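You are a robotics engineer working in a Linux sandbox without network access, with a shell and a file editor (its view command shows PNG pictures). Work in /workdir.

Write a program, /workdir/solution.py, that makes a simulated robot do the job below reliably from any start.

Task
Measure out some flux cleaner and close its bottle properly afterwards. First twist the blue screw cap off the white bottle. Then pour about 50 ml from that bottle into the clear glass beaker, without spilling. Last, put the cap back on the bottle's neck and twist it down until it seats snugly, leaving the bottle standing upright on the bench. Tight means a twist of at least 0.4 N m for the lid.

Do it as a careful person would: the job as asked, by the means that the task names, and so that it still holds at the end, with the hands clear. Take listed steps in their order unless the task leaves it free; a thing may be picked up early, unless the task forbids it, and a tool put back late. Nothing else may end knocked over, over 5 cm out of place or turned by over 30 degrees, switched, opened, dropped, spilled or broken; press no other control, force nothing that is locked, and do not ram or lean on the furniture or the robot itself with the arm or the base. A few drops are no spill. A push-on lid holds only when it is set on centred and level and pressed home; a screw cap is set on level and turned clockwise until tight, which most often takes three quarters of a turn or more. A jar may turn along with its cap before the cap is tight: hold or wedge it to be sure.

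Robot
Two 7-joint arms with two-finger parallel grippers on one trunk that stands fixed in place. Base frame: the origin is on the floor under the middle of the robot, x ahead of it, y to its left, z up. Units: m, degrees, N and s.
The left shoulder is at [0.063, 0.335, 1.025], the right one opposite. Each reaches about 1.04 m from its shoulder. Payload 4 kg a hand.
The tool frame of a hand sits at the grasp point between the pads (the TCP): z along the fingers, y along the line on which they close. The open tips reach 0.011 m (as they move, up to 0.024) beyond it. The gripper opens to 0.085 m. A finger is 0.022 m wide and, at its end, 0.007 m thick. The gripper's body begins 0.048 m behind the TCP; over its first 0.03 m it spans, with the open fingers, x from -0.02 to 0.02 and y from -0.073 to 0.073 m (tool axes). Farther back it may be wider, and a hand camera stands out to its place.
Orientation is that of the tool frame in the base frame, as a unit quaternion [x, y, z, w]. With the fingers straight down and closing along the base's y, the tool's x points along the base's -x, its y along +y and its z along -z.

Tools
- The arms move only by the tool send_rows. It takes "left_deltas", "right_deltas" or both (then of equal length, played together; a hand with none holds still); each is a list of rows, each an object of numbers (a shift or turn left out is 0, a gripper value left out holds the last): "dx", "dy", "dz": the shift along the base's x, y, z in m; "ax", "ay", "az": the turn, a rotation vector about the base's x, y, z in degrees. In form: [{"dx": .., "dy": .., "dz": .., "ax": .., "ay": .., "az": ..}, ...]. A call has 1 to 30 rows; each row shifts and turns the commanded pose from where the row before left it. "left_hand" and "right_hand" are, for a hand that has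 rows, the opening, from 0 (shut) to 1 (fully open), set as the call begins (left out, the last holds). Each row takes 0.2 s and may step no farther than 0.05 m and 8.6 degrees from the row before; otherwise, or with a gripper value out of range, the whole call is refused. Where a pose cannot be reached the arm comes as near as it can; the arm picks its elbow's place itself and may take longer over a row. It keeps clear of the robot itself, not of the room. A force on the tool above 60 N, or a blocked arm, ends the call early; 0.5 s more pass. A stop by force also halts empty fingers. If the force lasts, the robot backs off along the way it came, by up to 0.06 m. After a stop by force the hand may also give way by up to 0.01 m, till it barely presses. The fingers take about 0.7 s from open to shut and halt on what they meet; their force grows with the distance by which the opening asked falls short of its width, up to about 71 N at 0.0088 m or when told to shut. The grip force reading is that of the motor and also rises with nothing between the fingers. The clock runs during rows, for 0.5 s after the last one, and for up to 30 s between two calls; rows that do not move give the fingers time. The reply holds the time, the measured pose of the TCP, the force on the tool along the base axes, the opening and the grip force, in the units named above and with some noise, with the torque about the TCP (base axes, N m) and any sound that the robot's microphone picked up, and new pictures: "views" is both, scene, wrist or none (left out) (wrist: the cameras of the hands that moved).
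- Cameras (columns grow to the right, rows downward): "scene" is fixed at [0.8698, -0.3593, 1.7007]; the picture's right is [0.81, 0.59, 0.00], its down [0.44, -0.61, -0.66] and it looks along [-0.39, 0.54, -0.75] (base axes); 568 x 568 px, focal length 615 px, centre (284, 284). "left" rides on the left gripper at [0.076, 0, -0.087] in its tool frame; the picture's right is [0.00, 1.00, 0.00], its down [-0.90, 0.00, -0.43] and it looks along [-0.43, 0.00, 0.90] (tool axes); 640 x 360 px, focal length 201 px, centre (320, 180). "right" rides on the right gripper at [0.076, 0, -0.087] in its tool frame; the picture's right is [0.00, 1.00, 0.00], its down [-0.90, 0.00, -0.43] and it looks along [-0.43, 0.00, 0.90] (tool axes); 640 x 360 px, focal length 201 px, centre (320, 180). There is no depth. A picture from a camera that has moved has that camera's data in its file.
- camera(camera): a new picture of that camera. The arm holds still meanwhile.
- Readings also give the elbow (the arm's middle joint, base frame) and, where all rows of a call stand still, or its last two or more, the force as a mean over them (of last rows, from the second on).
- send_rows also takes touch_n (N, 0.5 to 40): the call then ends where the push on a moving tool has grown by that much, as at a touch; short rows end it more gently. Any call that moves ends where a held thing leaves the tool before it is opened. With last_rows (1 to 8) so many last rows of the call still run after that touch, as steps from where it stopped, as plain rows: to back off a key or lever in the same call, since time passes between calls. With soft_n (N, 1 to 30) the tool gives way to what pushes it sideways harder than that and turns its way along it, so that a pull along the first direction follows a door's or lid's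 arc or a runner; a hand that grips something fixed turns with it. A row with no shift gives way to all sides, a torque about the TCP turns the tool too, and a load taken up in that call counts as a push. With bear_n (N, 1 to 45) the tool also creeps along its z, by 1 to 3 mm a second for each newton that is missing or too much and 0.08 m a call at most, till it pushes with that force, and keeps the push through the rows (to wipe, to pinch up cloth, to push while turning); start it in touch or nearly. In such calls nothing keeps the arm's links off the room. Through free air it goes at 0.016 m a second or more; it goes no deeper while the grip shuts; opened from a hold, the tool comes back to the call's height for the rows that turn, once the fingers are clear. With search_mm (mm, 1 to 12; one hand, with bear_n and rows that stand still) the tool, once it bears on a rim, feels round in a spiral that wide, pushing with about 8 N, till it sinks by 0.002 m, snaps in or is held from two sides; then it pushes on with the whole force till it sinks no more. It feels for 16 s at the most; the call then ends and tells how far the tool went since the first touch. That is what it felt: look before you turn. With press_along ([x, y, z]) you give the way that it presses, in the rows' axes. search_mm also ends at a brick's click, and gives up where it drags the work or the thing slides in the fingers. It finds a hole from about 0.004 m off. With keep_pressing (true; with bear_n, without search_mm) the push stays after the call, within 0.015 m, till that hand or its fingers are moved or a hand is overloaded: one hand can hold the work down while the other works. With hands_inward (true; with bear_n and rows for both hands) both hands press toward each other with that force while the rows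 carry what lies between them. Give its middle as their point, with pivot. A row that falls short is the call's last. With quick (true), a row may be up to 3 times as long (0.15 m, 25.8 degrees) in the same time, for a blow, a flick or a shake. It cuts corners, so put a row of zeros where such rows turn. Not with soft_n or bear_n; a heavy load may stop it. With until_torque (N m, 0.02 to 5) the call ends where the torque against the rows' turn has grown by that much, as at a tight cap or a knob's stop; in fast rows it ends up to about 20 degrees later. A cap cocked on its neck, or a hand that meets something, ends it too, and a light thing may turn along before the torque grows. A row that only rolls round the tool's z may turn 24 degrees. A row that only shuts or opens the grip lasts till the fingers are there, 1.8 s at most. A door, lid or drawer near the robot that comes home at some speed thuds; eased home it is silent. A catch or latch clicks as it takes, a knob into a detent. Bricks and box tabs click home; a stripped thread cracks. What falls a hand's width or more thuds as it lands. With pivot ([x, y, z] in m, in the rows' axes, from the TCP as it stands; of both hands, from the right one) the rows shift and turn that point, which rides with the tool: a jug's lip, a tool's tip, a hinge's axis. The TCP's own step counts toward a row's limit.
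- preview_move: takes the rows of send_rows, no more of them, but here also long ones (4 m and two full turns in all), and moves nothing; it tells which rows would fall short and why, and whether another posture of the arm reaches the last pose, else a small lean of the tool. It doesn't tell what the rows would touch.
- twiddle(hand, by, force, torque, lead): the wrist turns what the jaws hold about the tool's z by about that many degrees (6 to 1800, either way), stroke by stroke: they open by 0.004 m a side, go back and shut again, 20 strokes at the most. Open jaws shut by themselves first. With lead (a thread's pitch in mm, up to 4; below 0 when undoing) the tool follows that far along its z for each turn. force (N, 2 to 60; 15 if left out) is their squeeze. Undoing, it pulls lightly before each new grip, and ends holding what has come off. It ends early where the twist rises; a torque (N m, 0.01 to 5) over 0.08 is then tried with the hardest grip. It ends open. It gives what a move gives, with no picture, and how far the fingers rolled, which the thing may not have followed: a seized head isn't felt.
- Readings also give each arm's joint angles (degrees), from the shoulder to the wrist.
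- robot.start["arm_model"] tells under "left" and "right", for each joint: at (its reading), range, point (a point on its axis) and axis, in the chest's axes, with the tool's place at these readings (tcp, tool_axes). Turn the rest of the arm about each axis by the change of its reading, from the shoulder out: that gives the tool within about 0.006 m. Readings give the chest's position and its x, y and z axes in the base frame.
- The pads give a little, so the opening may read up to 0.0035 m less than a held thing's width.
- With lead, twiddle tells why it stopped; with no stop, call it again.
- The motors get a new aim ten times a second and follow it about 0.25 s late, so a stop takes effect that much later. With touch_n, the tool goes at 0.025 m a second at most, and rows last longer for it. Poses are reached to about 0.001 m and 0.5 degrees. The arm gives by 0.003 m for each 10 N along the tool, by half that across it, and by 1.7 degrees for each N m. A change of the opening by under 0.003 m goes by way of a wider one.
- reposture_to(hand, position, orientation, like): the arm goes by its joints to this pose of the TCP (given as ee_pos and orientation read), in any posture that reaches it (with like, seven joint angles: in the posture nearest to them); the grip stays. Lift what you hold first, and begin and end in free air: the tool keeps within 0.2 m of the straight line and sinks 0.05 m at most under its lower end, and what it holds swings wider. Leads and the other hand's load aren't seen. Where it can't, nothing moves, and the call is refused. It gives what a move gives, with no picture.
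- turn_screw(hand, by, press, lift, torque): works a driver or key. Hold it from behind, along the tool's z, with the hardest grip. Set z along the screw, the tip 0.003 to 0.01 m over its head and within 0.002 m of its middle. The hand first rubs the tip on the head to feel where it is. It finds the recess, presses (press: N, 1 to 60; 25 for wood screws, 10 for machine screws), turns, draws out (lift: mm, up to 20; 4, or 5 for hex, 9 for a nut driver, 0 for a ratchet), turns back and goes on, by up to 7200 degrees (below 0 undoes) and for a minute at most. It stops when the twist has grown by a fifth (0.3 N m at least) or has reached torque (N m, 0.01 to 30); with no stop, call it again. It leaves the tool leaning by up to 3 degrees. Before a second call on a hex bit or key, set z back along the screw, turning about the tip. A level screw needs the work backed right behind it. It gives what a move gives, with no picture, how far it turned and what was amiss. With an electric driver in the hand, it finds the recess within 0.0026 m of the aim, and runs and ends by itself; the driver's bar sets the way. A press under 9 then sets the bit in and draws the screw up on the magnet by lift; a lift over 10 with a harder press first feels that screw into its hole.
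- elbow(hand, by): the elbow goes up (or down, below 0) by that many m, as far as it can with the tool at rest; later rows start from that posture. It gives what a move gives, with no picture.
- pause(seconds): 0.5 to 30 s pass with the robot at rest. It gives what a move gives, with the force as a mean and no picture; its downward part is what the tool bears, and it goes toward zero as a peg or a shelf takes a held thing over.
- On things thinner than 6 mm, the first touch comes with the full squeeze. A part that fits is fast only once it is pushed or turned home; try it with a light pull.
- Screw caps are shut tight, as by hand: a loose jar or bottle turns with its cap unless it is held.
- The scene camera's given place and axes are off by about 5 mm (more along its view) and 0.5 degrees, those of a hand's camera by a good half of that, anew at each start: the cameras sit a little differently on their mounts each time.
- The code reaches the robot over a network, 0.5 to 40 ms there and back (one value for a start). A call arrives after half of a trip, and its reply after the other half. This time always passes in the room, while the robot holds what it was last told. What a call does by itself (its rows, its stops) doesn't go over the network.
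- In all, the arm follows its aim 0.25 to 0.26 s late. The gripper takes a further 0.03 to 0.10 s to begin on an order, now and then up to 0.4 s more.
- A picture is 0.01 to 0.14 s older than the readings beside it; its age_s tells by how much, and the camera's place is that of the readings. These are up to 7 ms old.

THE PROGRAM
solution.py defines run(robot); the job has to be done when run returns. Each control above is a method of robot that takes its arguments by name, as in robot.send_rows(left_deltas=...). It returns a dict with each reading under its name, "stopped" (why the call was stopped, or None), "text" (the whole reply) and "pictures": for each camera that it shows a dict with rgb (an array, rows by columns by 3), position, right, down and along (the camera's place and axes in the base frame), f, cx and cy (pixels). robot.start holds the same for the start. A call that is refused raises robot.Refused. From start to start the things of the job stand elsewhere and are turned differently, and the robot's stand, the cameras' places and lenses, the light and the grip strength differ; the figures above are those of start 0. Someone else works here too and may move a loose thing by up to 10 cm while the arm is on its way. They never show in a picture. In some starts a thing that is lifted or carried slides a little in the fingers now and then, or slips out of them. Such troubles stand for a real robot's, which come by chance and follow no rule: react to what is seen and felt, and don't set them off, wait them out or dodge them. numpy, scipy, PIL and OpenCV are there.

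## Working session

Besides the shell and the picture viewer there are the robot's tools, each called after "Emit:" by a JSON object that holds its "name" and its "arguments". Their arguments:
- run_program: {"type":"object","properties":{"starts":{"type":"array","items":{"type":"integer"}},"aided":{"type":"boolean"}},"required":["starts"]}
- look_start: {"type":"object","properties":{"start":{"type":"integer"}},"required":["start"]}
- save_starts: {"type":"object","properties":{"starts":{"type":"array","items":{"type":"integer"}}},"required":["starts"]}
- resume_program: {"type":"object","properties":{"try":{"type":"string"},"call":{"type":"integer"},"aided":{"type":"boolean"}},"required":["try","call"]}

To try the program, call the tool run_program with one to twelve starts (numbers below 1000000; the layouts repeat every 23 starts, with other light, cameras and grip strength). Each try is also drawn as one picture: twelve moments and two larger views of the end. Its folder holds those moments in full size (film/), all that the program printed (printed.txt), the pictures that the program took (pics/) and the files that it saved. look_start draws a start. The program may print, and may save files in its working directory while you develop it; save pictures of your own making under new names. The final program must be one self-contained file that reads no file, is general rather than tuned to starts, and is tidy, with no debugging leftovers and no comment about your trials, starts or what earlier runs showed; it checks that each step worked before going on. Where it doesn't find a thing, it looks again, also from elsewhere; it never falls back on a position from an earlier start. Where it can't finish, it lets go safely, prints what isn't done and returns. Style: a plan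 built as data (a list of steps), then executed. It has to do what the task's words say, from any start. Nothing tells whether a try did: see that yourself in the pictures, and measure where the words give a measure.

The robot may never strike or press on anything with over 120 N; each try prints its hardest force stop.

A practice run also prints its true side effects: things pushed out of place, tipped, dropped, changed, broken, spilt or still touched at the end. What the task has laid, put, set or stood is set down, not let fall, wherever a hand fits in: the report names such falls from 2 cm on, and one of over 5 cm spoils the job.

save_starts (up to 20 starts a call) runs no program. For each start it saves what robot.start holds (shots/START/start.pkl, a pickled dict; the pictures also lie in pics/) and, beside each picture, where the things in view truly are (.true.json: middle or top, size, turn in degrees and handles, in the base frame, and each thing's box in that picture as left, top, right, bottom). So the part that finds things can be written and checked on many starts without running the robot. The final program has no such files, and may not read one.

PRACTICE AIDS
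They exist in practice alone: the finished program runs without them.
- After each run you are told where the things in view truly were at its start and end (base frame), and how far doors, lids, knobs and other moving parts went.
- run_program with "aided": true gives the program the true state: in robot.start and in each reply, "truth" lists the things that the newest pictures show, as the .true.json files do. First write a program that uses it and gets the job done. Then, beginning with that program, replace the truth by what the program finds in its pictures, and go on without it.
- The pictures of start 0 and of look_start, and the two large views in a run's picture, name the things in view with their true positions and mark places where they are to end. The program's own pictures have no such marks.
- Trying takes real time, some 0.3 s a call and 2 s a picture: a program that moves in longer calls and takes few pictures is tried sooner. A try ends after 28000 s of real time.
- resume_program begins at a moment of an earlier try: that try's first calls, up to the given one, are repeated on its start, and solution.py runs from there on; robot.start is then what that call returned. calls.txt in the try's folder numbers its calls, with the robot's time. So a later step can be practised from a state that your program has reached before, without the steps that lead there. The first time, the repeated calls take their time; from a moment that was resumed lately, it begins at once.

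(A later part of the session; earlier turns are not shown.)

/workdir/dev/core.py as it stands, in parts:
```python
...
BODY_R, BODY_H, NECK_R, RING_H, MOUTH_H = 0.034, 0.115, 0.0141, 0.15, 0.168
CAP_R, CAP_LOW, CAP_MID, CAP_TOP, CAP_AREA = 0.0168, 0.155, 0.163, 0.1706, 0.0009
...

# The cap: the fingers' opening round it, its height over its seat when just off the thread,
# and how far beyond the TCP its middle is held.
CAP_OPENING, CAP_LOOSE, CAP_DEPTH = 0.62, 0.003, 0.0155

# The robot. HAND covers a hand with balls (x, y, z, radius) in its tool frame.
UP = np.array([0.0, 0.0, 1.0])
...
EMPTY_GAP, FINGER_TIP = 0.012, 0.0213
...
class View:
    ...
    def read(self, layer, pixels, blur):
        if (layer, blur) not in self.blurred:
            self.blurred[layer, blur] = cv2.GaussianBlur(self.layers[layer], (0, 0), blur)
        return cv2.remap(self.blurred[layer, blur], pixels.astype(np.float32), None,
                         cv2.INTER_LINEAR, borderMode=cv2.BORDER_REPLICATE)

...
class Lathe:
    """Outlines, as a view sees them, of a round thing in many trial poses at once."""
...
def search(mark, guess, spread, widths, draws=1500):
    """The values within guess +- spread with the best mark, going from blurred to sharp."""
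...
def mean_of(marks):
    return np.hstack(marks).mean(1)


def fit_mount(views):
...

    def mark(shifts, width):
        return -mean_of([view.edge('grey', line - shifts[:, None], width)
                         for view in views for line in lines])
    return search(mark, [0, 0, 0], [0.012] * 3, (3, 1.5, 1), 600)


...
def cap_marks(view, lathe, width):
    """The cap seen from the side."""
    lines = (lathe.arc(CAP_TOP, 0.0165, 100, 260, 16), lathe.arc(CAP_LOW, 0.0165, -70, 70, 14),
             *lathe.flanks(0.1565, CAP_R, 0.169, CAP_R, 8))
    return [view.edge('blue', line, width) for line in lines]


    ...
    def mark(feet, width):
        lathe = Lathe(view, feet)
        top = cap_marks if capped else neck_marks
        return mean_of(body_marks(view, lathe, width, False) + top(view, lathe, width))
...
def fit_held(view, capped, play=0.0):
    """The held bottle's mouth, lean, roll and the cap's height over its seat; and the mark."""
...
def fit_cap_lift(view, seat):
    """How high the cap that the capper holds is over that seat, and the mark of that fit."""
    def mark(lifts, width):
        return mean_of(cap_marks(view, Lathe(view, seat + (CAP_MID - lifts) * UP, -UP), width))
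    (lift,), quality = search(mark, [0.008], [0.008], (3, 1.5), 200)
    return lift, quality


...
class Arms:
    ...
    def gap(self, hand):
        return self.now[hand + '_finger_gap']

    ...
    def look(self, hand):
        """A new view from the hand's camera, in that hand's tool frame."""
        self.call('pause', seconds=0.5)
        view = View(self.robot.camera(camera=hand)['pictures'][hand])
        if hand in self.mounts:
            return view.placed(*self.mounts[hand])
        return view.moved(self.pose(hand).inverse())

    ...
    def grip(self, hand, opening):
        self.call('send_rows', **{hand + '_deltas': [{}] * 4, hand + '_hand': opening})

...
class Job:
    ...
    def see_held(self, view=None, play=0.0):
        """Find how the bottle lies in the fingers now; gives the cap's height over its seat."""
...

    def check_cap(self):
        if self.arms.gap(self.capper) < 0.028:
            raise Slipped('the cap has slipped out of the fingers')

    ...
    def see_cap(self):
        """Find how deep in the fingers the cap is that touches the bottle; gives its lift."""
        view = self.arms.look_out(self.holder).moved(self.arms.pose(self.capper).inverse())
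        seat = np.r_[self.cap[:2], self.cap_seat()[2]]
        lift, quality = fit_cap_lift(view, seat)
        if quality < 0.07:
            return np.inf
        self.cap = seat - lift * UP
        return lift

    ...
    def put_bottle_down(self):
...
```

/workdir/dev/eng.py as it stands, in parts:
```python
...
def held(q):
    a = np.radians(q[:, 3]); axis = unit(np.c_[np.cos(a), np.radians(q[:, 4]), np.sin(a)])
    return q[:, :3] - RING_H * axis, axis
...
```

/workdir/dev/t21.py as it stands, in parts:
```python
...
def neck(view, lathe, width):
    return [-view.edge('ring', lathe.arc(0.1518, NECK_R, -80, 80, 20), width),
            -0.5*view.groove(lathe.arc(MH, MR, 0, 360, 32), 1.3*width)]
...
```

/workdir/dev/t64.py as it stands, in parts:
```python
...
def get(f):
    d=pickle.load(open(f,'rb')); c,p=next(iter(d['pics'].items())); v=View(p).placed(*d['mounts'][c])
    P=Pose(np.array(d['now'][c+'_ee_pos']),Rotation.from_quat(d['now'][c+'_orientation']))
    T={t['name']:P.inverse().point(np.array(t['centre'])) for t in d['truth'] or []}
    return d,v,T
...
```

```bash
cd /workdir && sed -n 960,1550p dev/core.py
```

```text
        """Take the hand out of the way; with the cap, it waits over the bench."""
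        arms = self.arms
        if hand in self.repostured:
            if arms.pose(hand).p[2] < BENCH + MOUTH_H:
                arms.move(hand, [drawn_back(arms.pose(hand)), swung_up(hand, arms.pose(hand))])
            arms.reposture(hand, lookout(hand, *PARKED), arms.robot.start[hand + '_joint angles'])
            self.repostured.remove(hand)
        pose = lookout(hand, *(WAITING_WITH_CAP if self.has_cap and hand == self.capper else PARKED))
        if distance(arms.pose(hand).p, pose.p) > 0.01:
            if self.holding and distance(arms.pose(hand).p, self.over_mouth(0).p) < 0.045:
                if not self.has_cap:
                    arms.grip(hand, CAP_OPENING)
                self.lift_capper()
            arms.move(hand, [pose], 0.025, 6.0)

    def reach_for_bottle(self):
        """Bring the open fingers round the bottle; False if things are not as they were seen."""
        arms, hand = self.arms, self.holder
        cost, self.yaw = plan_grasp(hand, Hold(), self.bottle, self.things())
        if cost == np.inf:
            return False
        high = Hold().approach(self.bottle, self.yaw)[0]
        if hand in self.repostured:
            arms.move(hand, [high])
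        else:
            arms.reposture(hand, high, side_posture(hand, self.yaw))
            self.repostured.add(hand)
        if self.see_standing(0.04) > 0.03 or self.beaker_has_moved():
            return False
        arms.move(hand, [Hold().approach(self.bottle, self.yaw)[1]])
        if self.see_standing(0.02) < 0.015:
            arms.move(hand, Hold().approach(self.bottle, self.yaw)[1:], 0.012)
            if self.see_standing(0.012) < 0.006:
                arms.move(hand, Hold().approach(self.bottle, self.yaw)[2:], 0.005)
                return True
        self.back_away()
        return False

    def back_away(self):
        near = self.arms.pose(self.holder).shifted(-0.08 * flat(self.yaw) + 0.017 * UP)
        high = Hold().approach(self.bottle, self.yaw)[0]
        self.arms.move(self.holder, [near, Pose(np.r_[near.p[:2], high.p[2]], high.R)], 0.015)

    def take_bottle(self):
        arms = self.arms
        for _ in range(6):
            self.choose_hands()
            self.park(self.capper)
            self.open_holder()
            if not self.reach_for_bottle():
                if self.capped:
                    self.find_bottle_again()
                else:
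                    self.spot_beaker(self.all_views(), least=0.8)
                continue
            arms.grip(self.holder, 0.0)
            self.holding = True
            try:
                if arms.play(self.holder, [arms.pose(self.holder).shifted(0.04 * UP)], 0.008, 2.0):
                    raise Slipped('the bottle did not lift freely')
                self.check_hold()
                return
            except Slipped:
                self.let_bottle_go()
        raise Trouble('the bottle could not be gripped')

    def check_hold(self, view=None):
        self.see_held(view)
        if not self.hold.is_firm():
            raise Slipped('the bottle has slid too far in the fingers')

    def open_holder(self):
        self.arms.grip(self.holder, 1.0)
        self.holding = False

    def let_bottle_go(self):
        """Lower the bottle till the bench bears it, open the fingers and back away."""
        arms, hand = self.arms, self.holder
        for _ in range(4):
            pose = arms.pose(hand)
            low = pose.p[2] < BENCH + CAP_TOP + FINGER_TIP
            if arms.gap(hand) < EMPTY_GAP or (low and arms.weigh(hand, 2) < 1.0):
                break
            arms.feel(hand, Pose(np.r_[pose.p[:2], BENCH + GRIP_H - 0.02], pose.R), 3.0)
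        else:
            raise Trouble('the bottle did not meet the bench')
        self.open_holder()
        self.back_away()

    def carry(self, foot, yaw):
        """Right the bottle, and carry it above the things on the bench to over the given place."""
        arms, hold = self.arms, self.hold
        pose = arms.pose(self.holder)
        axis, mouth = pose.R.apply(hold.axis), pose.point(hold.mouth)
        now = heading(pose.R.apply(np.cross([0, 1, 0], hold.axis)) * -1)
        lowest = mouth[2] - MOUTH_H * axis[2] - BODY_R * np.hypot(*axis[:2])
        raised = pose.shifted(max(0, BENCH + HIGH - lowest) * UP)
        arms.move(self.holder, [raised, hold.upright(mouth, now, HIGH)], 0.014, 3.5)
        arms.raise_elbow(self.holder)
        try:
            arms.move(self.holder, [hold.upright(foot, yaw, HIGH)], batch=3)
        except FellShort:
            arms.reposture(self.holder, hold.upright(foot, yaw, HIGH + 0.05), side_posture(self.holder, yaw))
            arms.move(self.holder, [hold.upright(foot, yaw, HIGH)])

    def lower_bottle(self):
        """Bring the bottle upright and low over the free place nearest to where it stood."""
        if not self.holds_body():
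            self.hold = Hold(np.zeros(3), self.hold.lean)  # it may hang as low as by its cap
        self.bottle, self.yaw = plan_place(self.holder, self.hold, self.bottle, self.things())
        self.carry(self.bottle, self.yaw)
        with suppress(Slipped):  # the rest of the way is then done by feel
            for up in (0.06, 0.012):
                if abs(self.hold.lean + GRIP_PITCH) < LEAN_RANGE - 3:
                    self.see_held()
                    self.arms.move(self.holder, [self.hold.upright(self.bottle, self.yaw, up)], 0.012, 3.0)

    def put_bottle_down(self):
        self.park(self.capper)
        if self.arms.gap(self.holder) > EMPTY_GAP:
            self.lower_bottle()
        self.let_bottle_go()
        if self.see_standing(0.04) == np.inf:
            if not self.capped:
                raise Trouble('the open bottle is not seen standing upright')
            self.find_bottle_again()

    # A bottle that has fallen over.

    def rescue(self, mouth, yaw, views):
        """Pick the lying bottle up; stand it up, or else lay it where that can be done."""
        arms = self.arms
        cost, way = plan_rescue(mouth, yaw, self.things(), STANDING_GRIPS)
        can_stand = cost < np.inf
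        if not can_stand:
            cost, way = plan_rescue(mouth, yaw, self.things(), MOVING_GRIPS)
        if cost == np.inf:
            raise Trouble('the fallen bottle is out of reach')
        self.holder, self.hold, roll = way
        self.capper = OTHER[self.holder]
        self.park(self.capper)
        self.open_holder()
        new_place = None if can_stand else self.plan_laying(mouth, views)
        try:
            if self.grip_lying(mouth, yaw, roll):
                if can_stand:
                    arms.roll_to(self.holder, 0)
                else:
                    self.lay_down(new_place)
        except Slipped:
            self.open_holder()
            arms.play(self.holder, [arms.pose(self.holder).shifted(0.12 * UP)], 0.015, 4.0)
        if self.holding:
            self.lower_bottle()
            self.let_bottle_go()

    def grip_lying(self, mouth, yaw, roll):
        """Grip the lying bottle from above and lift it; tells whether it came along."""
        arms, hand, at = self.arms, self.holder, self.hold.lying(mouth, yaw, roll)
        arms.reposture(hand, swung_up(hand, at), top_posture(hand, at))
        self.repostured.add(hand)
        arms.move(hand, [drawn_back(at)])
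        seen, seen_yaw, quality = fit_lying([arms.look_out(hand)], mouth, yaw, 0.02, 15)
        if quality > 0.3 and distance(seen, mouth) < 0.04:
            at = self.hold.lying(seen, seen_yaw, roll)
            arms.move(hand, [drawn_back(at), at.shifted(at.R.apply(-0.05 * UP))], 0.008)
            arms.feel(hand, at, 6.0)
            if distance(arms.pose(hand).p, at.p) < 0.008:
                arms.grip(hand, 0.0)
                self.holding = self.holds_body()
            if not self.holding:
                self.open_holder()
        arms.move(hand, [drawn_back(at), swung_up(hand, at)], 0.012)
        return self.holding

    def plan_laying(self, mouth, views):
        """The holder's pose that lays the bottle on bare bench, where it can be stood up from."""
        things, nearest = self.things(), min(self.bottle[0], self.beaker[0])
        middles = np.array([(nearest + x, mouth[1] + y, BENCH)
                            for x in (0, 0.04, 0.08) for y in np.linspace(-0.24, 0.24, 13)])
        bare = np.min([np.max([bare_sign(view, middles + [0, y, 0]) for view in views], 0)
                       for y in (-0.04, 0.04)], 0)

        def option(middle, plain, yaw):
            place = middle + BODY_R * UP + MOUTH_H / 2 * flat(yaw)
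            cost, roll = plan_lying(self.holder, self.hold, place, yaw, things)
            at = self.hold.lying(place, yaw, roll)
            if cost < np.inf:
                cost += plan_rescue(place, yaw, things, STANDING_GRIPS[1::2])[0]
            return cost + crowding([self.hold.balls(at)], things) + 30 * (1 - plain), at
        cost, at = cheapest(option(middle, plain, yaw) for middle, plain in zip(middles, bare)
                            for yaw in (-105, -75, 75, 105))
        if cost == np.inf:
            raise Trouble('the fallen bottle cannot be brought within reach')
        return at

    def lay_down(self, at):
        arms, hand = self.arms, self.holder
        arms.move(hand, [swung_up(hand, at), drawn_back(at)])
        if not arms.feel(hand, at.shifted(0.02 * UP), 3.0):
            arms.feel(hand, at.shifted(-0.02 * UP), 3.0)
        self.open_holder()
        arms.move(hand, [drawn_back(arms.pose(hand)), swung_up(hand, at)], 0.012)

    # The cap.

    def present(self):
        """Hold the bottle still, leaning towards the capper."""
        cost, (mouth, yaw) = plan_work(self.holder, self.hold, self.things())
        if cost == np.inf:
            raise Slipped('the capper cannot reach the bottle as it is held')
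        if distance(self.arms.pose(self.holder).point(self.hold.mouth), mouth) > 0.03:
            self.carry(mouth, yaw)
        for _ in range(3):
            before = self.hold
            self.arms.move(self.holder, [before.pose(mouth, yaw, SIDE[self.holder] * WORK_TILT)], 0.012, 3.0)
            self.check_hold()
            if distance(before.mouth, self.hold.mouth) < 0.004 and abs(before.lean - self.hold.lean) < 3:
                break

    def over_mouth(self, above):
        return self.neck.capping(self.arms.pose(self.holder), above)

    def bring_capper(self):
        hover = self.over_mouth(0.06)
        if distance(self.arms.pose(self.capper).p, hover.p) > 0.08:
            aside = 0.3 * (self.arms.pose(self.capper).p - hover.p)
            self.arms.move(self.capper, [hover.shifted(aside + 0.01 * UP), hover], 0.025, 6.0)
            self.free_wrist = self.arms.wrist(self.capper)

    def twist(self, above, **how):
        """Centre the open fingers on the cap and twist it; gives why the twisting stopped."""
        for step in (0.008, 0.003):
            self.arms.move(self.capper, [self.over_mouth(above)], step)
        reply = self.arms.call('twiddle', hand=self.capper, **how)
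        if 'crack' in reply['text']:
            raise Trouble('the thread cracked')
        return reply['stopped'] or ''

    def lift_capper(self):
        """Draw the capper off along the bottle's axis and unwind its wrist."""
        pose = self.arms.pose(self.capper)
        self.arms.move(self.capper, [Pose(self.over_mouth(0.055).p, pose.R)], 0.008)
        self.arms.roll_to(self.capper, self.free_wrist)

    def take_cap_off(self):
        """Twist the cap as far as it goes, and lift it off if a light pull finds it free."""
        arms = self.arms
        arms.grip(self.capper, CAP_OPENING)
        self.bring_capper()
        for _ in range(4):
            lift = self.see_held(play=0.012)
            if 'come off' not in self.twist(0.011 + lift, by=-900, force=60, lead=-3):
                arms.grip(self.capper, 0.0)
            self.cap = self.cap_seat() * [1, 0, 1] - CAP_LOOSE * UP
            pose = arms.pose(self.capper)
            if not arms.feel(self.capper, Pose(pose.point(-0.016 * UP), pose.R), 10.0):
                self.has_cap, self.opened, self.capped = True, True, False
                self.lift_capper()
                self.check_cap()
                return self.see_held()
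            arms.grip(self.capper, CAP_OPENING)
            self.lift_capper()
        raise Trouble('the cap did not come off')

    def uncap(self):
        if self.capped:
            self.present()
            self.take_cap_off()
        self.park(self.capper)

    def cap_over_mouth(self, gap, spot):
        """The capper's pose that holds the cap level, its edge that far over the mouth."""
        level = self.over_mouth(gap + CAP_MID - CAP_LOW)
        return Pose(level.point(-np.r_[spot, self.cap[2]]), level.R)

    def set_cap_on(self):
        """Lower the cap till it touches; let go if it is over the neck, else aim anew."""
        arms, hand, misses = self.arms, self.capper, []
        for _ in range(24):
            self.check_cap()
            self.see_held()
            spot = likeliest_spot(self.cap[:2], misses[-12:])
            arms.move(hand, [self.cap_over_mouth(0.008, spot)], 0.005)
            arms.feel(hand, self.cap_over_mouth(-0.03, spot), 3.5, 0.0015)
            fingertips_on_ring = self.cap_seat()[2] + CAP_MID - RING_H < FINGER_TIP
            if self.see_cap() < MOUTH_H - CAP_LOW - 0.0028 or fingertips_on_ring:
                arms.grip(hand, CAP_OPENING)
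                self.has_cap, self.capped = False, True
                return
            misses.append(self.cap_seat()[:2])
            arms.move(hand, [self.cap_over_mouth(0.026, spot)], 0.006)
        raise Trouble('the cap did not go onto the neck')

    def tighten(self):
        """Twist the cap down; tells whether it has become tight on its seat."""
        for _ in range(2):
            lift = self.see_held(play=0.012)
            stop = self.twist(0.0135 + lift, by=900, force=30, lead=3, torque=TIGHT_NM)
            self.arms.grip(self.capper, CAP_OPENING)
            self.lift_capper()
            if 'torque asked for' in stop and self.see_held(play=0.012) < 0.001:
                return True
        return False

    def recap(self):
        if not (self.has_cap or self.capped):
            self.fetch_cap()
        self.present()
        self.bring_capper()
        for tries_left in (2, 1, 0):
            if self.has_cap:
                self.set_cap_on()
            if self.tighten():
                return self.park(self.capper)
            if tries_left:
                self.take_cap_off()
        raise Trouble('the cap did not seat tightly')

    # A cap that has fallen.

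    def fetch_cap(self):
        """Find the cap on the bench, and end with it in the capper and the bottle in the holder."""
        arms, shun = self.arms, []
        if self.holding:
            self.park(self.capper)
            self.carry(self.bottle, self.yaw)
        for where in 3 * CAP_LOOKOUTS:
            views = []
            for hand in [self.capper] if self.holding else (self.holder, self.capper):
                self.park(hand)
                with suppress(FellShort):
                    arms.move(hand, [lookout(hand, *where)], 0.03, 6.0)
                views.append(arms.look_out(hand))
            place, strength = scan(views + [arms.scene()], cap_sign, shun[-2:], CAP_ZONE)
            if self.holding and (strength > 0.7 or where == CAP_LOOKOUTS[-1]):
                self.fallen_cap = place if strength > 0.7 else None
                self.bottle = plan_place(self.capper, Hold(), self.bottle, self.things())[0]
                self.put_bottle_down()
                self.fallen_cap = None
            if strength > 0.7:
                things = self.things() + [(self.bottle, BODY_R, MOUTH_H)]
                face = self.pick_cap(place, things)
                if face is not None:
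                    self.turn_cap(face, things)
                    return self.take_bottle()
                shun.append(place)
        raise Trouble('the fallen cap was not found within reach')

    def pick_cap(self, middle, things):
        """Look at the cap from above, then grip it, if need be from two sides; gives its free face."""
        arms, axis = self.arms, UP
        hand = min(SIDE, key=lambda hand: plan_pick(hand, middle, axis, things)[0])
        self.capper, self.holder = hand, OTHER[hand]
        self.park(self.holder)
        arms.grip(hand, CAP_OPENING)
        for gripping in (False, True, True):
            cost, (at, face) = plan_pick(hand, middle, axis, things)
            if cost == np.inf:
                break
            arms.reposture(hand, swung_up(hand, at), top_posture(hand, at))
            self.repostured.add(hand)
            arms.move(hand, [drawn_back(at)])
            if gripping:
                self.grip_cap(at, middle, axis)
                things = things + [(at.point([0, y, 0]), 0.005, 0.03) for y in (-0.05, 0.05)]
            else:
                view = arms.look_out(hand)
                middle, axis = fit_fallen_cap(view, middle)
            arms.move(hand, [drawn_back(at), swung_up(hand, at)], 0.012)
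            if self.has_cap or cap_overlap(view, middle, axis) < 0.5:
                break
        return face if self.has_cap else None

    def grip_cap(self, at, middle, axis):
        """Go down round the fallen cap, aiming anew from close by, and shut the fingers on it."""
        arms, hand = self.arms, self.capper
        arms.move(hand, [at.shifted(at.R.apply(-0.04 * UP))], 0.012)
        view = arms.look_out(hand)
        seen, _ = fit_loose_cap(view, middle, lambda yaw: axis, [0.02, 0.02, 0])
        if cap_overlap(view, seen, axis) > 0.5:
            arms.feel(hand, at.shifted(seen - middle), 3.0)
            arms.grip(hand, 0.0)
            self.cap = np.minimum(arms.pose(hand).inverse().point(seen) * [1, 0, 1], FINGER_TIP - 0.002)
            self.has_cap = abs(arms.gap(hand) - 2 * CAP_R) < 0.005
            if not self.has_cap:
                arms.grip(hand, CAP_OPENING)

    def turn_cap(self, face, things):
        """Pass the cap from hand to hand till one has taken it by its top; that one is the capper."""
        arms = self.arms
        for _ in range(3):
            giver, taker = self.capper, self.holder
            gives, takes = plan_pass(giver, self.cap, face, things)
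            clear = takes.shifted(takes.R.apply(-0.06 * UP))
            arms.grip(taker, CAP_OPENING)
            for hand, pose in ((giver, gives), (taker, clear)):
                arms.reposture(hand, pose, MEETING_POSTURE)
                self.repostured.add(hand)
            self.check_cap()
            view = arms.look(taker)
            guess = arms.pose(taker).inverse().point(arms.pose(giver).point(self.cap))
            seen = fit_loose_cap(view, guess, lambda yaw: -UP, [0.0003, 0.008, 0.008])[0]
            arms.move(taker, [Pose(arms.pose(taker).point(seen - CAP_DEPTH * UP), takes.R)], 0.005)
            arms.grip(taker, 0.0)
            aside = arms.pose(taker).inverse().point(arms.pose(giver).point(self.cap))[0]
            arms.grip(giver, CAP_OPENING)
            self.capper, self.holder, self.cap, face = taker, giver, np.array([aside, 0, CAP_DEPTH]), UP
            arms.move(giver, [gives.shifted(gives.R.apply(-0.06 * UP))], 0.01)
            self.park(giver)
            self.check_cap()
            if hollowness(view, seen) < 1.5:
                return self.park(taker)
        raise Trouble('the top of the cap was not made out')

    # The pour.

    def see_beaker(self, view, spread):
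        """Find the beaker near where it is thought to stand."""
        def mark(feet, width):
            return rim_mark(view, feet, width) if self.poured else beaker_sign(view, feet, width)
        foot, quality = search(mark, self.beaker, [spread, spread, 0.001], (4, 2.5, 1.5), 4000)
        if quality > 0.22:
            self.beaker = foot
        return quality > 0.22

    def go_to_beaker(self):
        """Bring the tilted bottle low beside the beaker; gives the way to pour and a view."""
        arms, hand, shun = self.arms, self.holder, []
        for _ in range(5):
            cost, way = plan_pour(hand, self.hold, self.beaker, self.things(False))
            if cost == np.inf:
                raise Trouble('there is no free way to pour')
            poses = [self.hold.pouring(self.beaker, *way, tilt, VIEW_BACK, HIGH - LOW)
                     for tilt in np.linspace(0, VIEW_TILT, 5)]
            self.carry(poses[0].point(self.hold.mouth), way[0])
            arms.move(hand, poses[1:], 0.012, 3.0)
            view = arms.look(hand)
            self.check_hold(view)
            if self.see_beaker(view.moved(arms.pose(hand)), 0.03):
                view = self.view_beaker(way)
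                if self.see_beaker(view, 0.008):
                    return way, view
            shun.append(self.beaker)
            if not self.spot_beaker(self.all_views(), shun):
                self.carry(*plan_work(hand, self.hold, self.things())[1])
                self.spot_beaker(self.all_views(), shun[:-1])
                shun = []
        raise Trouble('the beaker is not to be seen')

    def view_beaker(self, way):
        arms = self.arms
        arms.move(self.holder, [self.hold.pouring(self.beaker, *way, VIEW_TILT, VIEW_BACK)], 0.012, 2.5)
        view = arms.look(self.holder)
        self.see_held(view)
        return view.moved(arms.pose(self.holder))

    def beaker_is_below(self, view):
        return search(lambda feet, width: rim_mark(view, feet, width),
                      self.beaker, [0.006, 0.006, 0.002], (4, 3), 400)[1] > 0.25

    def dose(self, way, tilt):
        """Tip the bottle over the beaker till the flow has died down; gives the tilt reached."""
        arms, hand, dry = self.arms, self.holder, min(72, tilt - 9)
        arms.move(hand, [self.hold.pouring(self.beaker, *way, dry)], 0.012, 2.5)
        view = arms.look(hand)
        self.check_hold(view)
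        if not self.beaker_is_below(view.moved(arms.pose(hand))):
            return None
        poses = [self.hold.pouring(self.beaker, *way, angle) for angle in (dry, tilt - 5, tilt)]
        arms.move(hand, poses[:2], 0.006, 2.0)
        arms.move(hand, poses[2:], 0.005, 0.7)
        arms.call('pause', seconds=8)
        reached = np.degrees(np.arccos(arms.pose(hand).R.apply(self.hold.axis)[2]))
        arms.move(hand, poses[:1], 0.006, 2.5)
        arms.call('pause', seconds=1.5)
        return reached

    def measure(self, view, full_weight):
        """Check the amount that the tilt tells against the level and, in doubt, the weight."""
        seen = self.gauge.millilitres(view)
        if seen is None or abs(seen - self.poured) > 6:
            weighed = (full_weight - self.arms.weigh(self.holder, 30)) / N_PER_ML
            others = [weighed] if seen is None else [weighed, seen]
            amount = max(0, np.clip(self.poured, min(others) - 4, max(others) + 4))
            self.onset += (self.poured - amount) / ML_PER_DEGREE
            self.poured = amount

    def pour(self):
        self.park(self.capper)
        way, view = self.go_to_beaker()
        full_weight = self.arms.weigh(self.holder, 30) + self.poured * N_PER_ML
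        if self.gauge is None:
            self.gauge = Gauge(view, self.beaker)
            self.onset = FULL_TILT - max(0, full_weight - FULL_N - 0.08) / N_PER_ML / ML_PER_DEGREE
        for _ in range(25):
            tilt = self.onset + min(AIM_ML, self.poured + DOSE_ML) / ML_PER_DEGREE
            if self.poured > TARGET_ML - SHORT_ML or tilt > 100:
                break
            reached = self.dose(way, tilt)
            if reached is not None:
                self.poured = max(self.poured, (reached - self.onset) * ML_PER_DEGREE)
            view = self.view_beaker(way)
            self.gauge.foot = self.beaker
            if reached is None or not self.gauge.in_place(view):
                way, view = self.go_to_beaker()
                self.gauge.foot = self.beaker
            if reached is not None:
                self.measure(view, full_weight)
        if not -SHORT_ML < self.poured - TARGET_ML < OVER_ML:
            raise Trouble(f'the beaker holds about {self.poured:.0f} ml')

    # The end.

    def lay_cap_down(self):
        """Set the cap down on a bare part of the bench."""
        arms, hand = self.arms, self.capper
        for either in SIDE:
            self.park(either)
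        R, view = lookout(hand, 0, 0, 0, -25, 25).R, arms.look_out(hand)
        places = np.array([(x, SIDE[hand] * y, BENCH) for x in np.arange(0.67, 0.82, 0.01)
                           for y in np.arange(0.1, 0.55, 0.01)])
        standing = self.things() + [(self.bottle, BODY_R, CAP_TOP)]

        def option(place, bare):
            low = Pose(place + 0.015 * UP, R)
            return strain(hand, low.shifted(0.2 * UP)) + crowding([hand_balls(low)], standing) - 9 * bare, low
        low = cheapest(map(option, places, bare_sign(arms.scene(), places) + bare_sign(view, places)))[1]
        arms.move(hand, [low.shifted(0.2 * UP), low.shifted(0.14 * UP)])
        arms.feel(hand, low, 3.0)
        if arms.pose(hand).p[2] < BENCH + 0.04:
            arms.grip(hand, 0.5)
            self.has_cap = False
        arms.move(hand, [low.shifted(0.2 * UP)])

    def clear_hands(self):
        """Put down whatever is still held, and move the hands away."""
        if self.holding:
            self.put_bottle_down()
        if self.has_cap:
            self.lay_cap_down()
        if self.capper:
            self.park(self.capper)

    def recover(self):
        """After a slip: see where the cap has gone, or put the bottle down and grip it afresh."""
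        if self.has_cap and self.arms.gap(self.capper) < EMPTY_GAP:
            self.has_cap = False
            self.arms.grip(self.capper, CAP_OPENING)
            if self.holding:
                view = self.arms.look(self.holder)
                self.capped = fit_held(view, True, 0.012)[-1] > fit_held(view, False)[-1]
        elif self.holding:
            self.put_bottle_down()
            self.take_bottle()


# Each step: what it is, how it is done, and what must hold before it.
PLAN = [
    ('find the bottle and the beaker', Job.survey, lambda job: True),
    ('pick up the bottle', Job.take_bottle, lambda job: job.bottle is not None and job.beaker is not None),
    ('twist the cap off', Job.uncap, lambda job: job.holding),
    ('pour 50 ml into the beaker', Job.pour, lambda job: job.holding and job.opened),
    ('screw the cap back on', Job.recap, lambda job: job.holding and job.opened),
    ('stand the bottle on the bench', Job.put_bottle_down, lambda job: job.holding),
    ('clear the hands', Job.clear_hands, lambda job: True),
]


def attempt(job, step):
    """Do a step; if the bottle slips meanwhile, grip it afresh and do the step again."""
    for slips in range(5):
        try:
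            if slips:
                job.recover()
            return step(job)
        except Slipped as slip:
            reason = str(slip)
    raise Trouble(reason)


def run(robot):
    job, undone = Job(robot), []
    for name, step, ready in PLAN:
        try:
            if not ready(job):
                raise Trouble('an earlier step failed')
            attempt(job, step)
        except (Trouble, robot.Refused) as why:
            undone.append(f'Not done: {name} ({why}).')
    print('\n'.join(undone) or f'Done: about {job.poured:.0f} ml poured, cap tight, bottle standing.')
```

```bash
cd /workdir && python - <<'E'
s=open('dev/core.py').read()
def rep(a,b):
    global s
    assert s.count(a)==1,(a,s.count(a))
    s=s.replace(a,b)
rep('''    def mark(lifts, width):
        return mean_of(cap_marks(view, Lathe(view, seat + (CAP_MID - lifts) * UP, -UP), width))
    (lift,), quality = search(mark, [0.008], [0.008], (3, 1.5), 200)
    return lift, quality
''','''    def mark(shifts, width):
        return mean_of(cap_marks(view, Lathe(view, seat + CAP_MID * UP + shifts * [1, 1, -1], -UP), width))
    (_, _, lift), quality = search(mark, [0, 0, 0.0085], [0.004, 0.002, 0.007], (3, 1.5), 2000)
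    return lift, quality
''')
rep("        if quality < 0.07:\n            return np.inf\n        self.cap = seat","        if quality < 0.15:\n            return np.inf\n        self.cap = seat")
rep("if self.see_cap() < MOUTH_H - CAP_LOW - 0.0028 or fingertips_on_ring:","if self.see_cap() < CAP_OVER_NECK or fingertips_on_ring:")
rep('''# The cap: the fingers' opening round it, its height over its seat when just off the thread,
# and how far beyond the TCP its middle is held.
CAP_OPENING, CAP_LOOSE, CAP_DEPTH = 0.62, 0.003, 0.0155
''','''# The cap: the fingers' opening round it, how far beyond the TCP its middle is held, and its height
# over its seat when just off the thread and, at most, when it has gone over the neck.
CAP_OPENING, CAP_DEPTH, CAP_LOOSE, CAP_OVER_NECK = 0.62, 0.0155, 0.003, 0.0085
''')
rep('''    def check_cap(self):
''','''    def see_top(self):
        """Find whether the held bottle has its cap on."""
        view = self.arms.look(self.holder)
        with_cap, without = fit_held(view, True, 0.012)[-1], fit_held(view, False)[-1]
        if max(with_cap, without) > 0.21:
            self.capped = with_cap > without

    def check_cap(self):
''')
rep('''        if self.has_cap and self.arms.gap(self.capper) < EMPTY_GAP:
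            self.has_cap = False
            self.arms.grip(self.capper, CAP_OPENING)
            if self.holding:
                view = self.arms.look(self.holder)
                self.capped = fit_held(view, True, 0.012)[-1] > fit_held(view, False)[-1]
        elif self.holding:
            self.put_bottle_down()
''','''        before = self.has_cap, self.capped
        if self.has_cap and self.arms.gap(self.capper) < EMPTY_GAP:
            self.has_cap = False
            self.arms.grip(self.capper, CAP_OPENING)
        if self.holding and self.opened and not self.has_cap:
            self.see_top()
        if self.holding and (self.has_cap, self.capped) == before:
            self.put_bottle_down()
''')
open('dev/core.py','w').write(s)
E
awk 'length>112' dev/core.py; cat dev/hook.py | head -120; cat dev/mk.sh; cat dev/exp.py | head -60
```

```text
# ---- development hook
import pickle, time, traceback, sys
np.set_printoptions(suppress=True, linewidth=220, precision=2)
LOG = open('log.txt', 'w')
def say(*a): print(*a, file=LOG, flush=True)
class Spy:
    def __init__(s, robot):
        s._r, s.start, s.Refused, s.n, s.known, s.now, s.job, s.prev = robot, robot.start, robot.Refused, 0, {}, robot.start, None, {}
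        s.keep('start', robot.start)
    def keep(s, tag, out):
        for t in out.get('truth', []): s.known[t['name']] = t
        if out.get('pictures'):
            j = s.job
            pickle.dump(dict(tag=tag, pics={c: dict(p) for c, p in out['pictures'].items()}, truth=out.get('truth'), now={k: v for k, v in s.now.items() if k not in ('pictures', 'text', 'arm_model', 'truth')},
                H=j and j.holder, mounts=j and j.arms.mounts, beaker=j and j.beaker, bottle=j and j.bottle, capped=j and j.capped), open(f'p{s.n:03d}_{tag}.pkl', 'wb'))
    def __getattr__(s, name):
        def f(**k):
            stack = [fr.name for fr in traceback.extract_stack() if fr.name in vars(Job)]
            out = getattr(s._r, name)(**k); s.n += 1
            if 'left_ee_pos' in out: s.now = out
            s.keep('-'.join(stack[-2:]), out)
            msg = ''
            if name != 'camera' and s.job.holder:
                for nm, h in (('flux cleaner bottle', s.job.holder), ('lid', s.job.capper), ('lab beaker', None)):
                    t = next((t for t in out.get('truth', []) if t['name'] == nm), None)
                    if not t: continue
                    c = np.array(t['centre'])
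                    if h and s.now[h + '_finger_gap'] < 0.075 and s.now[h + '_gripper_force'] > 20:
                        P = Pose(np.array(s.now[h + '_ee_pos']), Rotation.from_quat(s.now[h + '_orientation'])); loc = P.inverse().point(c) * 1000
                        if nm + 'h' not in s.prev or np.linalg.norm(loc - s.prev[nm + 'h']) > 2.5: msg += f" {nm[:4]} IN HAND {loc.round(1)} tilt {t.get('tilt')};"; s.prev[nm + 'h'] = loc
                    elif nm != 'lid' and nm in s.prev and np.linalg.norm(c - s.prev[nm]) > 0.003: msg += f" {nm[:4]} MOVED {np.round(c - s.prev[nm], 3) * 1000};"
                    s.prev[nm] = c
            extra = [l for l in out['text'].split('\n') if l and not l.startswith(('left', 'right', 'chest', 'time', 'stopped'))] if name != 'camera' else []
            if name == 'pause' and k['seconds'] > 1.6: msg += f" force {out[s.job.holder + '_mean force']}"
            if msg or extra or out.get('stopped') or name == 'twiddle':
                say(s.n, out.get('time_s'), '/'.join(stack[-2:]), name, msg, out.get('stopped') or '', extra or '')
            return out
        return f
def true(name): return np.array(SPY.known[name]['centre']) if name in SPY.known else np.full(3, np.nan)
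def wrap(owner, name, after):
    f = owner[name] if isinstance(owner, dict) else getattr(owner, name)
    def g(*a, **k):
        r = f(*a, **k); say('   ', SPY.n, name, after(r, *a, **k)); return r
    owner.__setitem__(name, g) if isinstance(owner, dict) else setattr(owner, name, g)
G = globals()
def held_err(r, view, capped, play=0):
    P = SPY.job.arms.pose(SPY.job.holder); a = leaning(r[1], r[2])
    return f"mouth {r[0] * 1000} lean {r[1]:.1f} roll {r[2]:.1f} lift {r[3] * 1000:.1f} q {r[4]:.2f} err {(r[0] - 0.084 * a - P.inverse().point(true('flux cleaner bottle'))) * 1000} gap {SPY.job.arms.gap(SPY.job.holder)}" + (f" truelift {np.linalg.norm(true('lid') - true('flux cleaner bottle')) * 1000 - 79:.1f}" if play else '')
wrap(G, 'fit_held', held_err)
wrap(G, 'fit_mount', lambda r, v: f"{r[0] * 1000} q {r[1]:.2f}")
wrap(G, 'fit_standing', lambda r, *a: f"err {(r[0] - true('flux cleaner bottle'))[:2] * 1000} q {r[1]:.2f}")
NAMES = {'bottle_sign': 'flux cleaner bottle', 'beaker_sign': 'lab beaker', 'spray_sign': 'flux cleaner spray bottle'}
wrap(G, 'scan', lambda r, v, sign, *a: f"{sign.__name__} {r[0][:2] * 1000} err {(r[0] - true(NAMES[sign.__name__]))[:2] * 1000} strength {r[1]:.2f}")
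wrap(Job, 'see_beaker', lambda r, j, *a: f"{r} err {(j.beaker - true('lab beaker'))[:2] * 1000} z {(j.beaker[2] - BENCH) * 1000:.1f} q {LASTQ[0]:.2f}")
wrap(Gauge, 'millilitres', lambda r, g, v: f"{r} model {SPY.job.poured:.1f} rim {g.steady(v)[1]:.2f}/{g.clear:.2f} peak {(g.profile(v, g.steady(v)[0] + g.offset) - g.empty).max():.2f}")
wrap(Job, 'dose', lambda r, j, w, t: f'TILT {r} asked {t:.2f} true ml {15.2 * ((r or 0) - 80.71):.1f}')
wrap(Job, 'measure', lambda r, j, *a: f'poured {j.poured:.1f}')
wrap(Arms, 'raise_elbow', lambda r, a, h: f"{a.now[h + '_joint angles']}")
wrap(Job, 'carry', lambda r, j, *a: f"{j.arms.now[j.holder + '_joint angles']}")
wrap(Job, 'see_cap', lambda r, j: f"lift {r * 1000:.1f} q {LASTQ[0]:.2f} seat {j.cap_seat() * 1000} cap {j.cap * 1000} true {j.arms.pose(j.capper).inverse().point(true('lid')) * 1000}")
wrap(G, 'likeliest_spot', lambda r, g, m: f'{r * 1000}')
wrap(Job, 'choose_hands', lambda r, j: j.holder)
wrap(Job, 'present', lambda r, j: f"{j.arms.pose(j.holder).point(j.hold.mouth)}")
wrap(Job, 'bring_capper', lambda r, j: f"{j.arms.now[j.capper + '_joint angles']}")
wrap(Job, 'go_to_beaker', lambda r, j: f"{r[0]} {j.arms.now[j.holder + '_joint angles']}")
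LASTQ = [0]; _search = search
def search(*a):
    r = _search(*a); LASTQ[0] = r[1]; return r
_init = Job.__init__
def init(s, robot): _init(s, robot); robot.job = s
Job.__init__ = init
_tinit = Trouble.__init__
def tinit(s, *a):
    _tinit(s, *a); say('!!! TROUBLE', SPY.n, type(s).__name__, a, [fr.name for fr in traceback.extract_stack() if fr.name in vars(Job)], SPY.now['left_joint angles'], SPY.now['right_joint angles'])
Trouble.__init__ = tinit
_run = run
def run(robot):
    global SPY
    SPY = Spy(robot)
    try: _run(SPY)
    except Exception as e: say(traceback.format_exc()); print('CRASH', repr(e)[:150])
    say('END', SPY.now['time_s'])
def lying_err(r, views, *a):
    c, l = true('flux cleaner bottle'), true('lid'); ax = unit(l - c)
    return f"mouth {r[0][:2] * 1000} yaw {r[1]:.1f} strength {r[2]:.2f} q {LASTQ[0]:.2f} err {(r[0] - c - 0.084 * flat(r[1]))[:2] * 1000} yaw err {(r[1] - heading(ax) + 180) % 360 - 180:.1f} z {c[2]}"
wrap(G, 'fit_lying', lying_err)
wrap(Job, 'grip_lying', lambda r, j, m, y, roll: f"{r} {j.holder} lean {j.hold.lean} roll {roll} {j.arms.now[j.holder + '_joint angles']}")
wrap(Job, 'plan_laying', lambda r, j, *a: f"{r.p} yaw {heading(r.R.apply(j.hold.axis)):.0f}")
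wrap(Arms, 'reposture', lambda r, a, h, p, like: f"{h} like {np.round(like)} got {a.now[h + '_joint angles']}")
cd /workdir && cat dev/core.py dev/hook.py > solution.py && python -c "import solution" && rm -f log.txt
def _run(robot):
    out = robot.camera(camera='left'); print({k: robot.start[k] for k in robot.start if 'ee_pos' in k or 'orient' in k or 'gap' in k or 'ft_force' in k})
    print([(t['name'], t['centre'], t.get('tilt')) for t in out['truth'] if t['name'] in ('lid', 'flux cleaner bottle')])
    pickle.dump({k: v for k, v in robot.start.items() if k not in ('pictures', 'arm_model')}, open('state.pkl', 'wb'))
```

```bash
cd /workdir && cat runs/052_start4009/printed.txt; sed -n 170,230p runs/052_start4009/calls.txt | cut -c1-170; ls runs | tail -30; cat dev/t64.py | head -30
```

```text
Not done: screw the cap back on (the bottle is not seen standing upright).
Not done: stand the bottle on the bench (an earlier step failed).
170 327.7 s send_rows
171 329.2 s send_rows
172 330.6 s send_rows
173 333.1 s send_rows
174 336.7 s send_rows
175 339.7 s elbow
176 341.0 s send_rows
177 342.9 s send_rows
178 344.8 s send_rows
179 346.1 s send_rows
180 347.2 s send_rows
181 348.5 s send_rows
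182 349.8 s send_rows
183 351.0 s send_rows
184 352.0 s pause
185 352.0 s camera
186 353.4 s pause
187 353.5 s camera
188 360.4 s send_rows
189 363.0 s send_rows
190 365.6 s pause
191 367.1 s send_rows
192 370.6 s send_rows
193 371.6 s pause
194 371.7 s camera
195 378.1 s reposture_to
196 379.5 s send_rows
197 380.4 s send_rows
198 382.5 s send_rows
199 384.0 s send_rows
200 384.0 s camera
201 385.1 s pause
202 385.1 s camera
203 386.2 s pause
204 386.2 s camera
205 396.0 s send_rows
206 396.9 s send_rows
207 398.4 s send_rows
208 398.4 s camera
209 399.5 s pause
210 399.6 s camera
211 400.6 s pause
212 400.7 s camera
213 410.0 s send_rows
214 411.5 s send_rows
215 412.8 s send_rows
216 413.6 s send_rows
217 413.6 s camera
218 414.7 s pause
219 414.7 s camera
220 415.8 s pause
221 415.8 s camera
222 424.7 s send_rows
223 425.5 s send_rows
224 427.4 s send_rows
225 427.4 s camera
226 428.5 s pause
227 428.6 s camera
228 429.6 s pause
229 429.6 s camera
230 437.9 s send_rows
048_start3032
048_start3033
048_start3034
048_start3035
048_start3036
049_start0
049_start1
049_start10
049_start11
049_start2
049_start4
049_start5
049_start6
049_start8
049_start9
050_start11
051_start11
052_start4001
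052_start4002
052_start4003
052_start4004
052_start4005
052_start4006
052_start4007
052_start4008
052_start4009
052_start4010
052_start4011
052_start4012
053_start4009
import sys; sys.path.insert(0,'dev')
from t63 import *
def get(f):
    d=pickle.load(open(f,'rb')); c,p=next(iter(d['pics'].items())); v=View(p).placed(*d['mounts'][c])
    P=Pose(np.array(d['now'][c+'_ee_pos']),Rotation.from_quat(d['now'][c+'_orientation']))
    T={t['name']:P.inverse().point(np.array(t['centre'])) for t in d['truth'] or []}
    return d,v,T
if __name__=='__main__':
 for f in ['runs/044_start3002/p139_tighten-see_held.pkl','runs/044_start3002/p157_tighten-see_held.pkl']+glob.glob('runs/020_start3/p142*'):
    d,v,T=get(f); a=unit(T['lid']-T['flux cleaner bottle']); print(f,'true lean',np.degrees(np.arctan2(a[2],a[0])).round(1),'mouth',((T['flux cleaner bottle']+.084*a)*1000).round(1))
    mark=held_mark(v,True)
    for lean in range(-40,-14,2):
        b,q=search(mark,[.042,0,-.028,lean,0,.005],[.008,.003,.008,0,1.5,.0066],(3,1.5,1),2000)
        print('  ',lean,round(float(q),3),round(b[5]*1000,1),end=';')
    print()
```

```bash
cd /workdir && cat > dev/t70.py <<'E'
import sys,pickle,re,os,random; sys.path.insert(0,'dev')
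from t64 import *
fs=[f for f in sorted(glob.glob('runs/*/p*tighten-see_held.pkl')+glob.glob('runs/*/p*set_cap_on-see_held.pkl')) if int(f.split('/')[1][:3])>=17]
random.seed(1); random.shuffle(fs); out=[]
for f in fs[:70]:
    d,v,T=get(f)
    a,b=fit_held(v,True,0.012)[-1],fit_held(v,False)[-1]
    out.append((d['capped'],a,b))
    if (a>b)!=d['capped']: print(f,d['capped'],round(a,2),round(b,2))
o=np.array(out)
for c in (0,1):
    m=o[o[:,0]==c]; print(c,len(m),np.percentile(m[:,1]-m[:,2],[0,10,50,90,100]).round(2))
E
python dev/t70.py; ls runs/052_start4009/pics | sed -n 30,70p | tr '\n' ' '
```

```text
0 32 [-0.26 -0.25 -0.22 -0.15 -0.12]
1 38 [0.   0.03 0.1  0.2  0.3 ]
055_left.png 061_left.json 061_left.png 071_left.json 071_left.png 091_left.json 091_left.png 095_left.json 095_left.png 100_left.json 100_left.png 103_left.json 103_left.png 109_left.json 109_left.png 112_left.json 112_left.png 116_left.json 116_left.png 125_left.json 125_left.png 128_left.json 128_left.png 132_left.json 132_left.png 139_left.json 139_left.png 142_left.json 142_left.png 145_left.json 145_left.png 154_left.json 154_left.png 170_left.json 170_left.png 174_left.json 174_left.png 177_left.json 177_left.png 181_left.json 181_left.png 
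```

```bash
cd /workdir && python - <<'E'
s=open('dev/core.py').read()
a='''        """Find whether the held bottle has its cap on."""
        view = self.arms.look(self.holder)
        with_cap, without = fit_held(view, True, 0.012)[-1], fit_held(view, False)[-1]
        if max(with_cap, without) > 0.21:
            self.capped = with_cap > without
'''
b='''        """Find whether the held bottle has its cap on; a cap shares some outlines with the bare neck."""
        view = self.arms.look(self.holder)
        with_cap, without = fit_held(view, True, 0.012)[-1], fit_held(view, False)[-1]
        if max(with_cap, without) > 0.21:
            self.capped = with_cap > without - 0.06
'''
assert a in s
open('dev/core.py','w').write(s.replace(a,b))
E
awk 'length>112' dev/core.py; cp dev/core.py dev/core11.py; sh dev/mk.sh
```

```text
(no output)
```

Emit:
{"name": "run_program", "arguments": {"starts": [4009,3,11,3002], "aided": true}}

```text
start 4009: the program ran to its end; ended at 425 s after 211 calls; force stops 0; side effects: none; picture: runs/054_start4009/film.png
truly, at the start (base frame, m): flux cleaner bottle middle [0.731, 0.2, 0.984], turned 114.0 degrees; lab beaker middle [0.909, 0.193, 0.947], turned -92.0 degrees; lid middle [0.731, 0.2, 1.063], turned 114.0 degrees
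truly, at the end (base frame, m): flux cleaner bottle middle [0.727, 0.2, 0.984], turned 124.0 degrees; lab beaker middle [0.909, 0.193, 0.947], turned -92.0 degrees; lid middle [0.727, 0.2, 1.063], turned -150.0 degrees; lot card middle [0.71, 0.37, 0.9], turned -93.0 degrees; ink pad middle [0.94, 0.4, 0.908], turned -90.0 degrees; lot card middle [0.71, 0.53, 0.9], turned -88.0 degrees; steel parts dish middle [0.76, -0.116, 0.921], turned -90.0 degrees; flux cleaner spray bottle trigger middle [1.06, 0.295, 1.08], turned to -0.0 degrees (shut 0.0, open 20.0); flux cleaner spray bottle middle [1.06, 0.264, 1.012], turned -90.0 degrees; marker pen middle [0.72, -0.4, 0.909], turned -70.0 degrees
truly, parts that move: flux cleaner spray bottle trigger turns from 0 (shut) to 20 (open) degrees: -0 at the start, -0 to -0 on the way, -0 at the end; left side bench drawer slides from 0 (shut) to 415 (open) mm: 0 at the start, 0 to 0 on the way, 0 at the end; right side bench drawer slides from 0 (shut) to 415 (open) mm: 0 at the start, 0 to 0 on the way, 0 at the end; desk fan vanes turns from 0 (shut) to 180 (open) degrees: 0 at the start, 0 to 0 on the way, 0 at the end; desk fan speed dial turns from 0 (shut) to 120 (open) degrees: 0 at the start, 0 to 0 on the way, 0 at the end
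Done: about 48 ml poured, cap tight, bottle standing.

start 3: the program ran to its end; ended at 389 s after 182 calls; force stops 0; side effects: none; picture: runs/054_start3/film.png
truly, at the start (base frame, m): flux cleaner bottle middle [0.757, -0.09, 0.984], turned -96.0 degrees; lab beaker middle [0.954, -0.223, 0.947], turned 36.0 degrees
truly, at the end (base frame, m): flux cleaner bottle middle [0.756, -0.09, 0.984], turned -90.0 degrees; lab beaker middle [0.954, -0.223, 0.947], turned 36.0 degrees; lid middle [0.756, -0.09, 1.063], turned -3.0 degrees; steel parts dish middle [0.731, -0.27, 0.921], turned -90.0 degrees; flux cleaner spray bottle trigger middle [1.031, 0.141, 1.08], turned to -0.0 degrees (shut 0.0, open 20.0); flux cleaner spray bottle middle [1.031, 0.11, 1.012], turned -90.0 degrees
truly, parts that move: flux cleaner spray bottle trigger turns from 0 (shut) to 20 (open) degrees: -0 at the start, -0 to -0 on the way, -0 at the end; left side bench drawer slides from 0 (shut) to 415 (open) mm: 0 at the start, 0 to 0 on the way, 0 at the end; parts scale tare button slides from 0 (shut) to 2 (open) mm: -0 at the start, -0 to -0 on the way, -0 at the end
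Done: about 50 ml poured, cap tight, bottle standing.

start 11: the program ran to its end; ended at 429 s after 243 calls; force stops 0; side effects: none; picture: runs/054_start11/film.png
truly, at the start (base frame, m): flux cleaner bottle middle [0.852, -0.071, 0.984], turned -42.0 degrees; lab beaker middle [0.804, -0.281, 0.947], turned 106.0 degrees
truly, at the end (base frame, m): flux cleaner bottle middle [0.837, -0.065, 0.984], turned -26.0 degrees; lab beaker middle [0.804, -0.281, 0.947], turned 106.0 degrees; lid middle [0.837, -0.065, 1.063], turned 59.0 degrees; steel parts dish middle [0.674, -0.22, 0.921], turned -90.0 degrees; flux cleaner spray bottle middle [0.974, 0.16, 1.012], turned -90.0 degrees; flux cleaner spray bottle trigger middle [0.974, 0.191, 1.08], turned to -0.0 degrees (shut 0.0, open 20.0); marker pen middle [0.72, -0.45, 0.909], turned -70.0 degrees; lot card middle [0.71, 0.32, 0.9], turned -93.0 degrees
truly, parts that move: flux cleaner spray bottle trigger turns from 0 (shut) to 20 (open) degrees: -0 at the start, -0 to -0 on the way, -0 at the end; left side bench drawer slides from 0 (shut) to 415 (open) mm: 0 at the start, 0 to 0 on the way, 0 at the end; parts scale tare button slides from 0 (shut) to 2 (open) mm: -0 at the start, -0 to -0 on the way, -0 at the end; desk fan vanes turns from 0 (shut) to 180 (open) degrees: 0 at the start, 0 to 0 on the way, 0 at the end
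Done: about 49 ml poured, cap tight, bottle standing.

start 3002: the program ran to its end; ended at 336 s after 136 calls; force stops 0; side effects: none; picture: runs/054_start3002/film.png
truly, at the start (base frame, m): flux cleaner bottle middle [0.701, 0.189, 0.984], turned 29.0 degrees; lab beaker middle [0.843, 0.031, 0.947], turned -68.0 degrees; lid middle [0.701, 0.189, 1.063], turned 29.0 degrees
truly, at the end (base frame, m): flux cleaner bottle middle [0.702, 0.19, 0.984], turned 24.0 degrees; lab beaker middle [0.843, 0.031, 0.947], turned -69.0 degrees; lid middle [0.702, 0.19, 1.063], turned 122.0 degrees; lot card middle [0.76, 0.32, 0.9], turned -93.0 degrees; steel parts dish middle [0.81, -0.138, 0.921], turned -90.0 degrees; lot card middle [0.76, 0.48, 0.9], turned -88.0 degrees; ink pad middle [0.99, 0.35, 0.908], turned -90.0 degrees
truly, parts that move: left side bench drawer slides from 0 (shut) to 415 (open) mm: 0 at the start, 0 to 0 on the way, 0 at the end; flux cleaner spray bottle trigger turns from 0 (shut) to 20 (open) degrees: -0 at the start, -0 to -0 on the way, -0 at the end; parts scale tare button slides from 0 (shut) to 2 (open) mm: -0 at the start, -0 to -0 on the way, -0 at the end
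Done: about 47 ml poured, cap tight, bottle standing.
```

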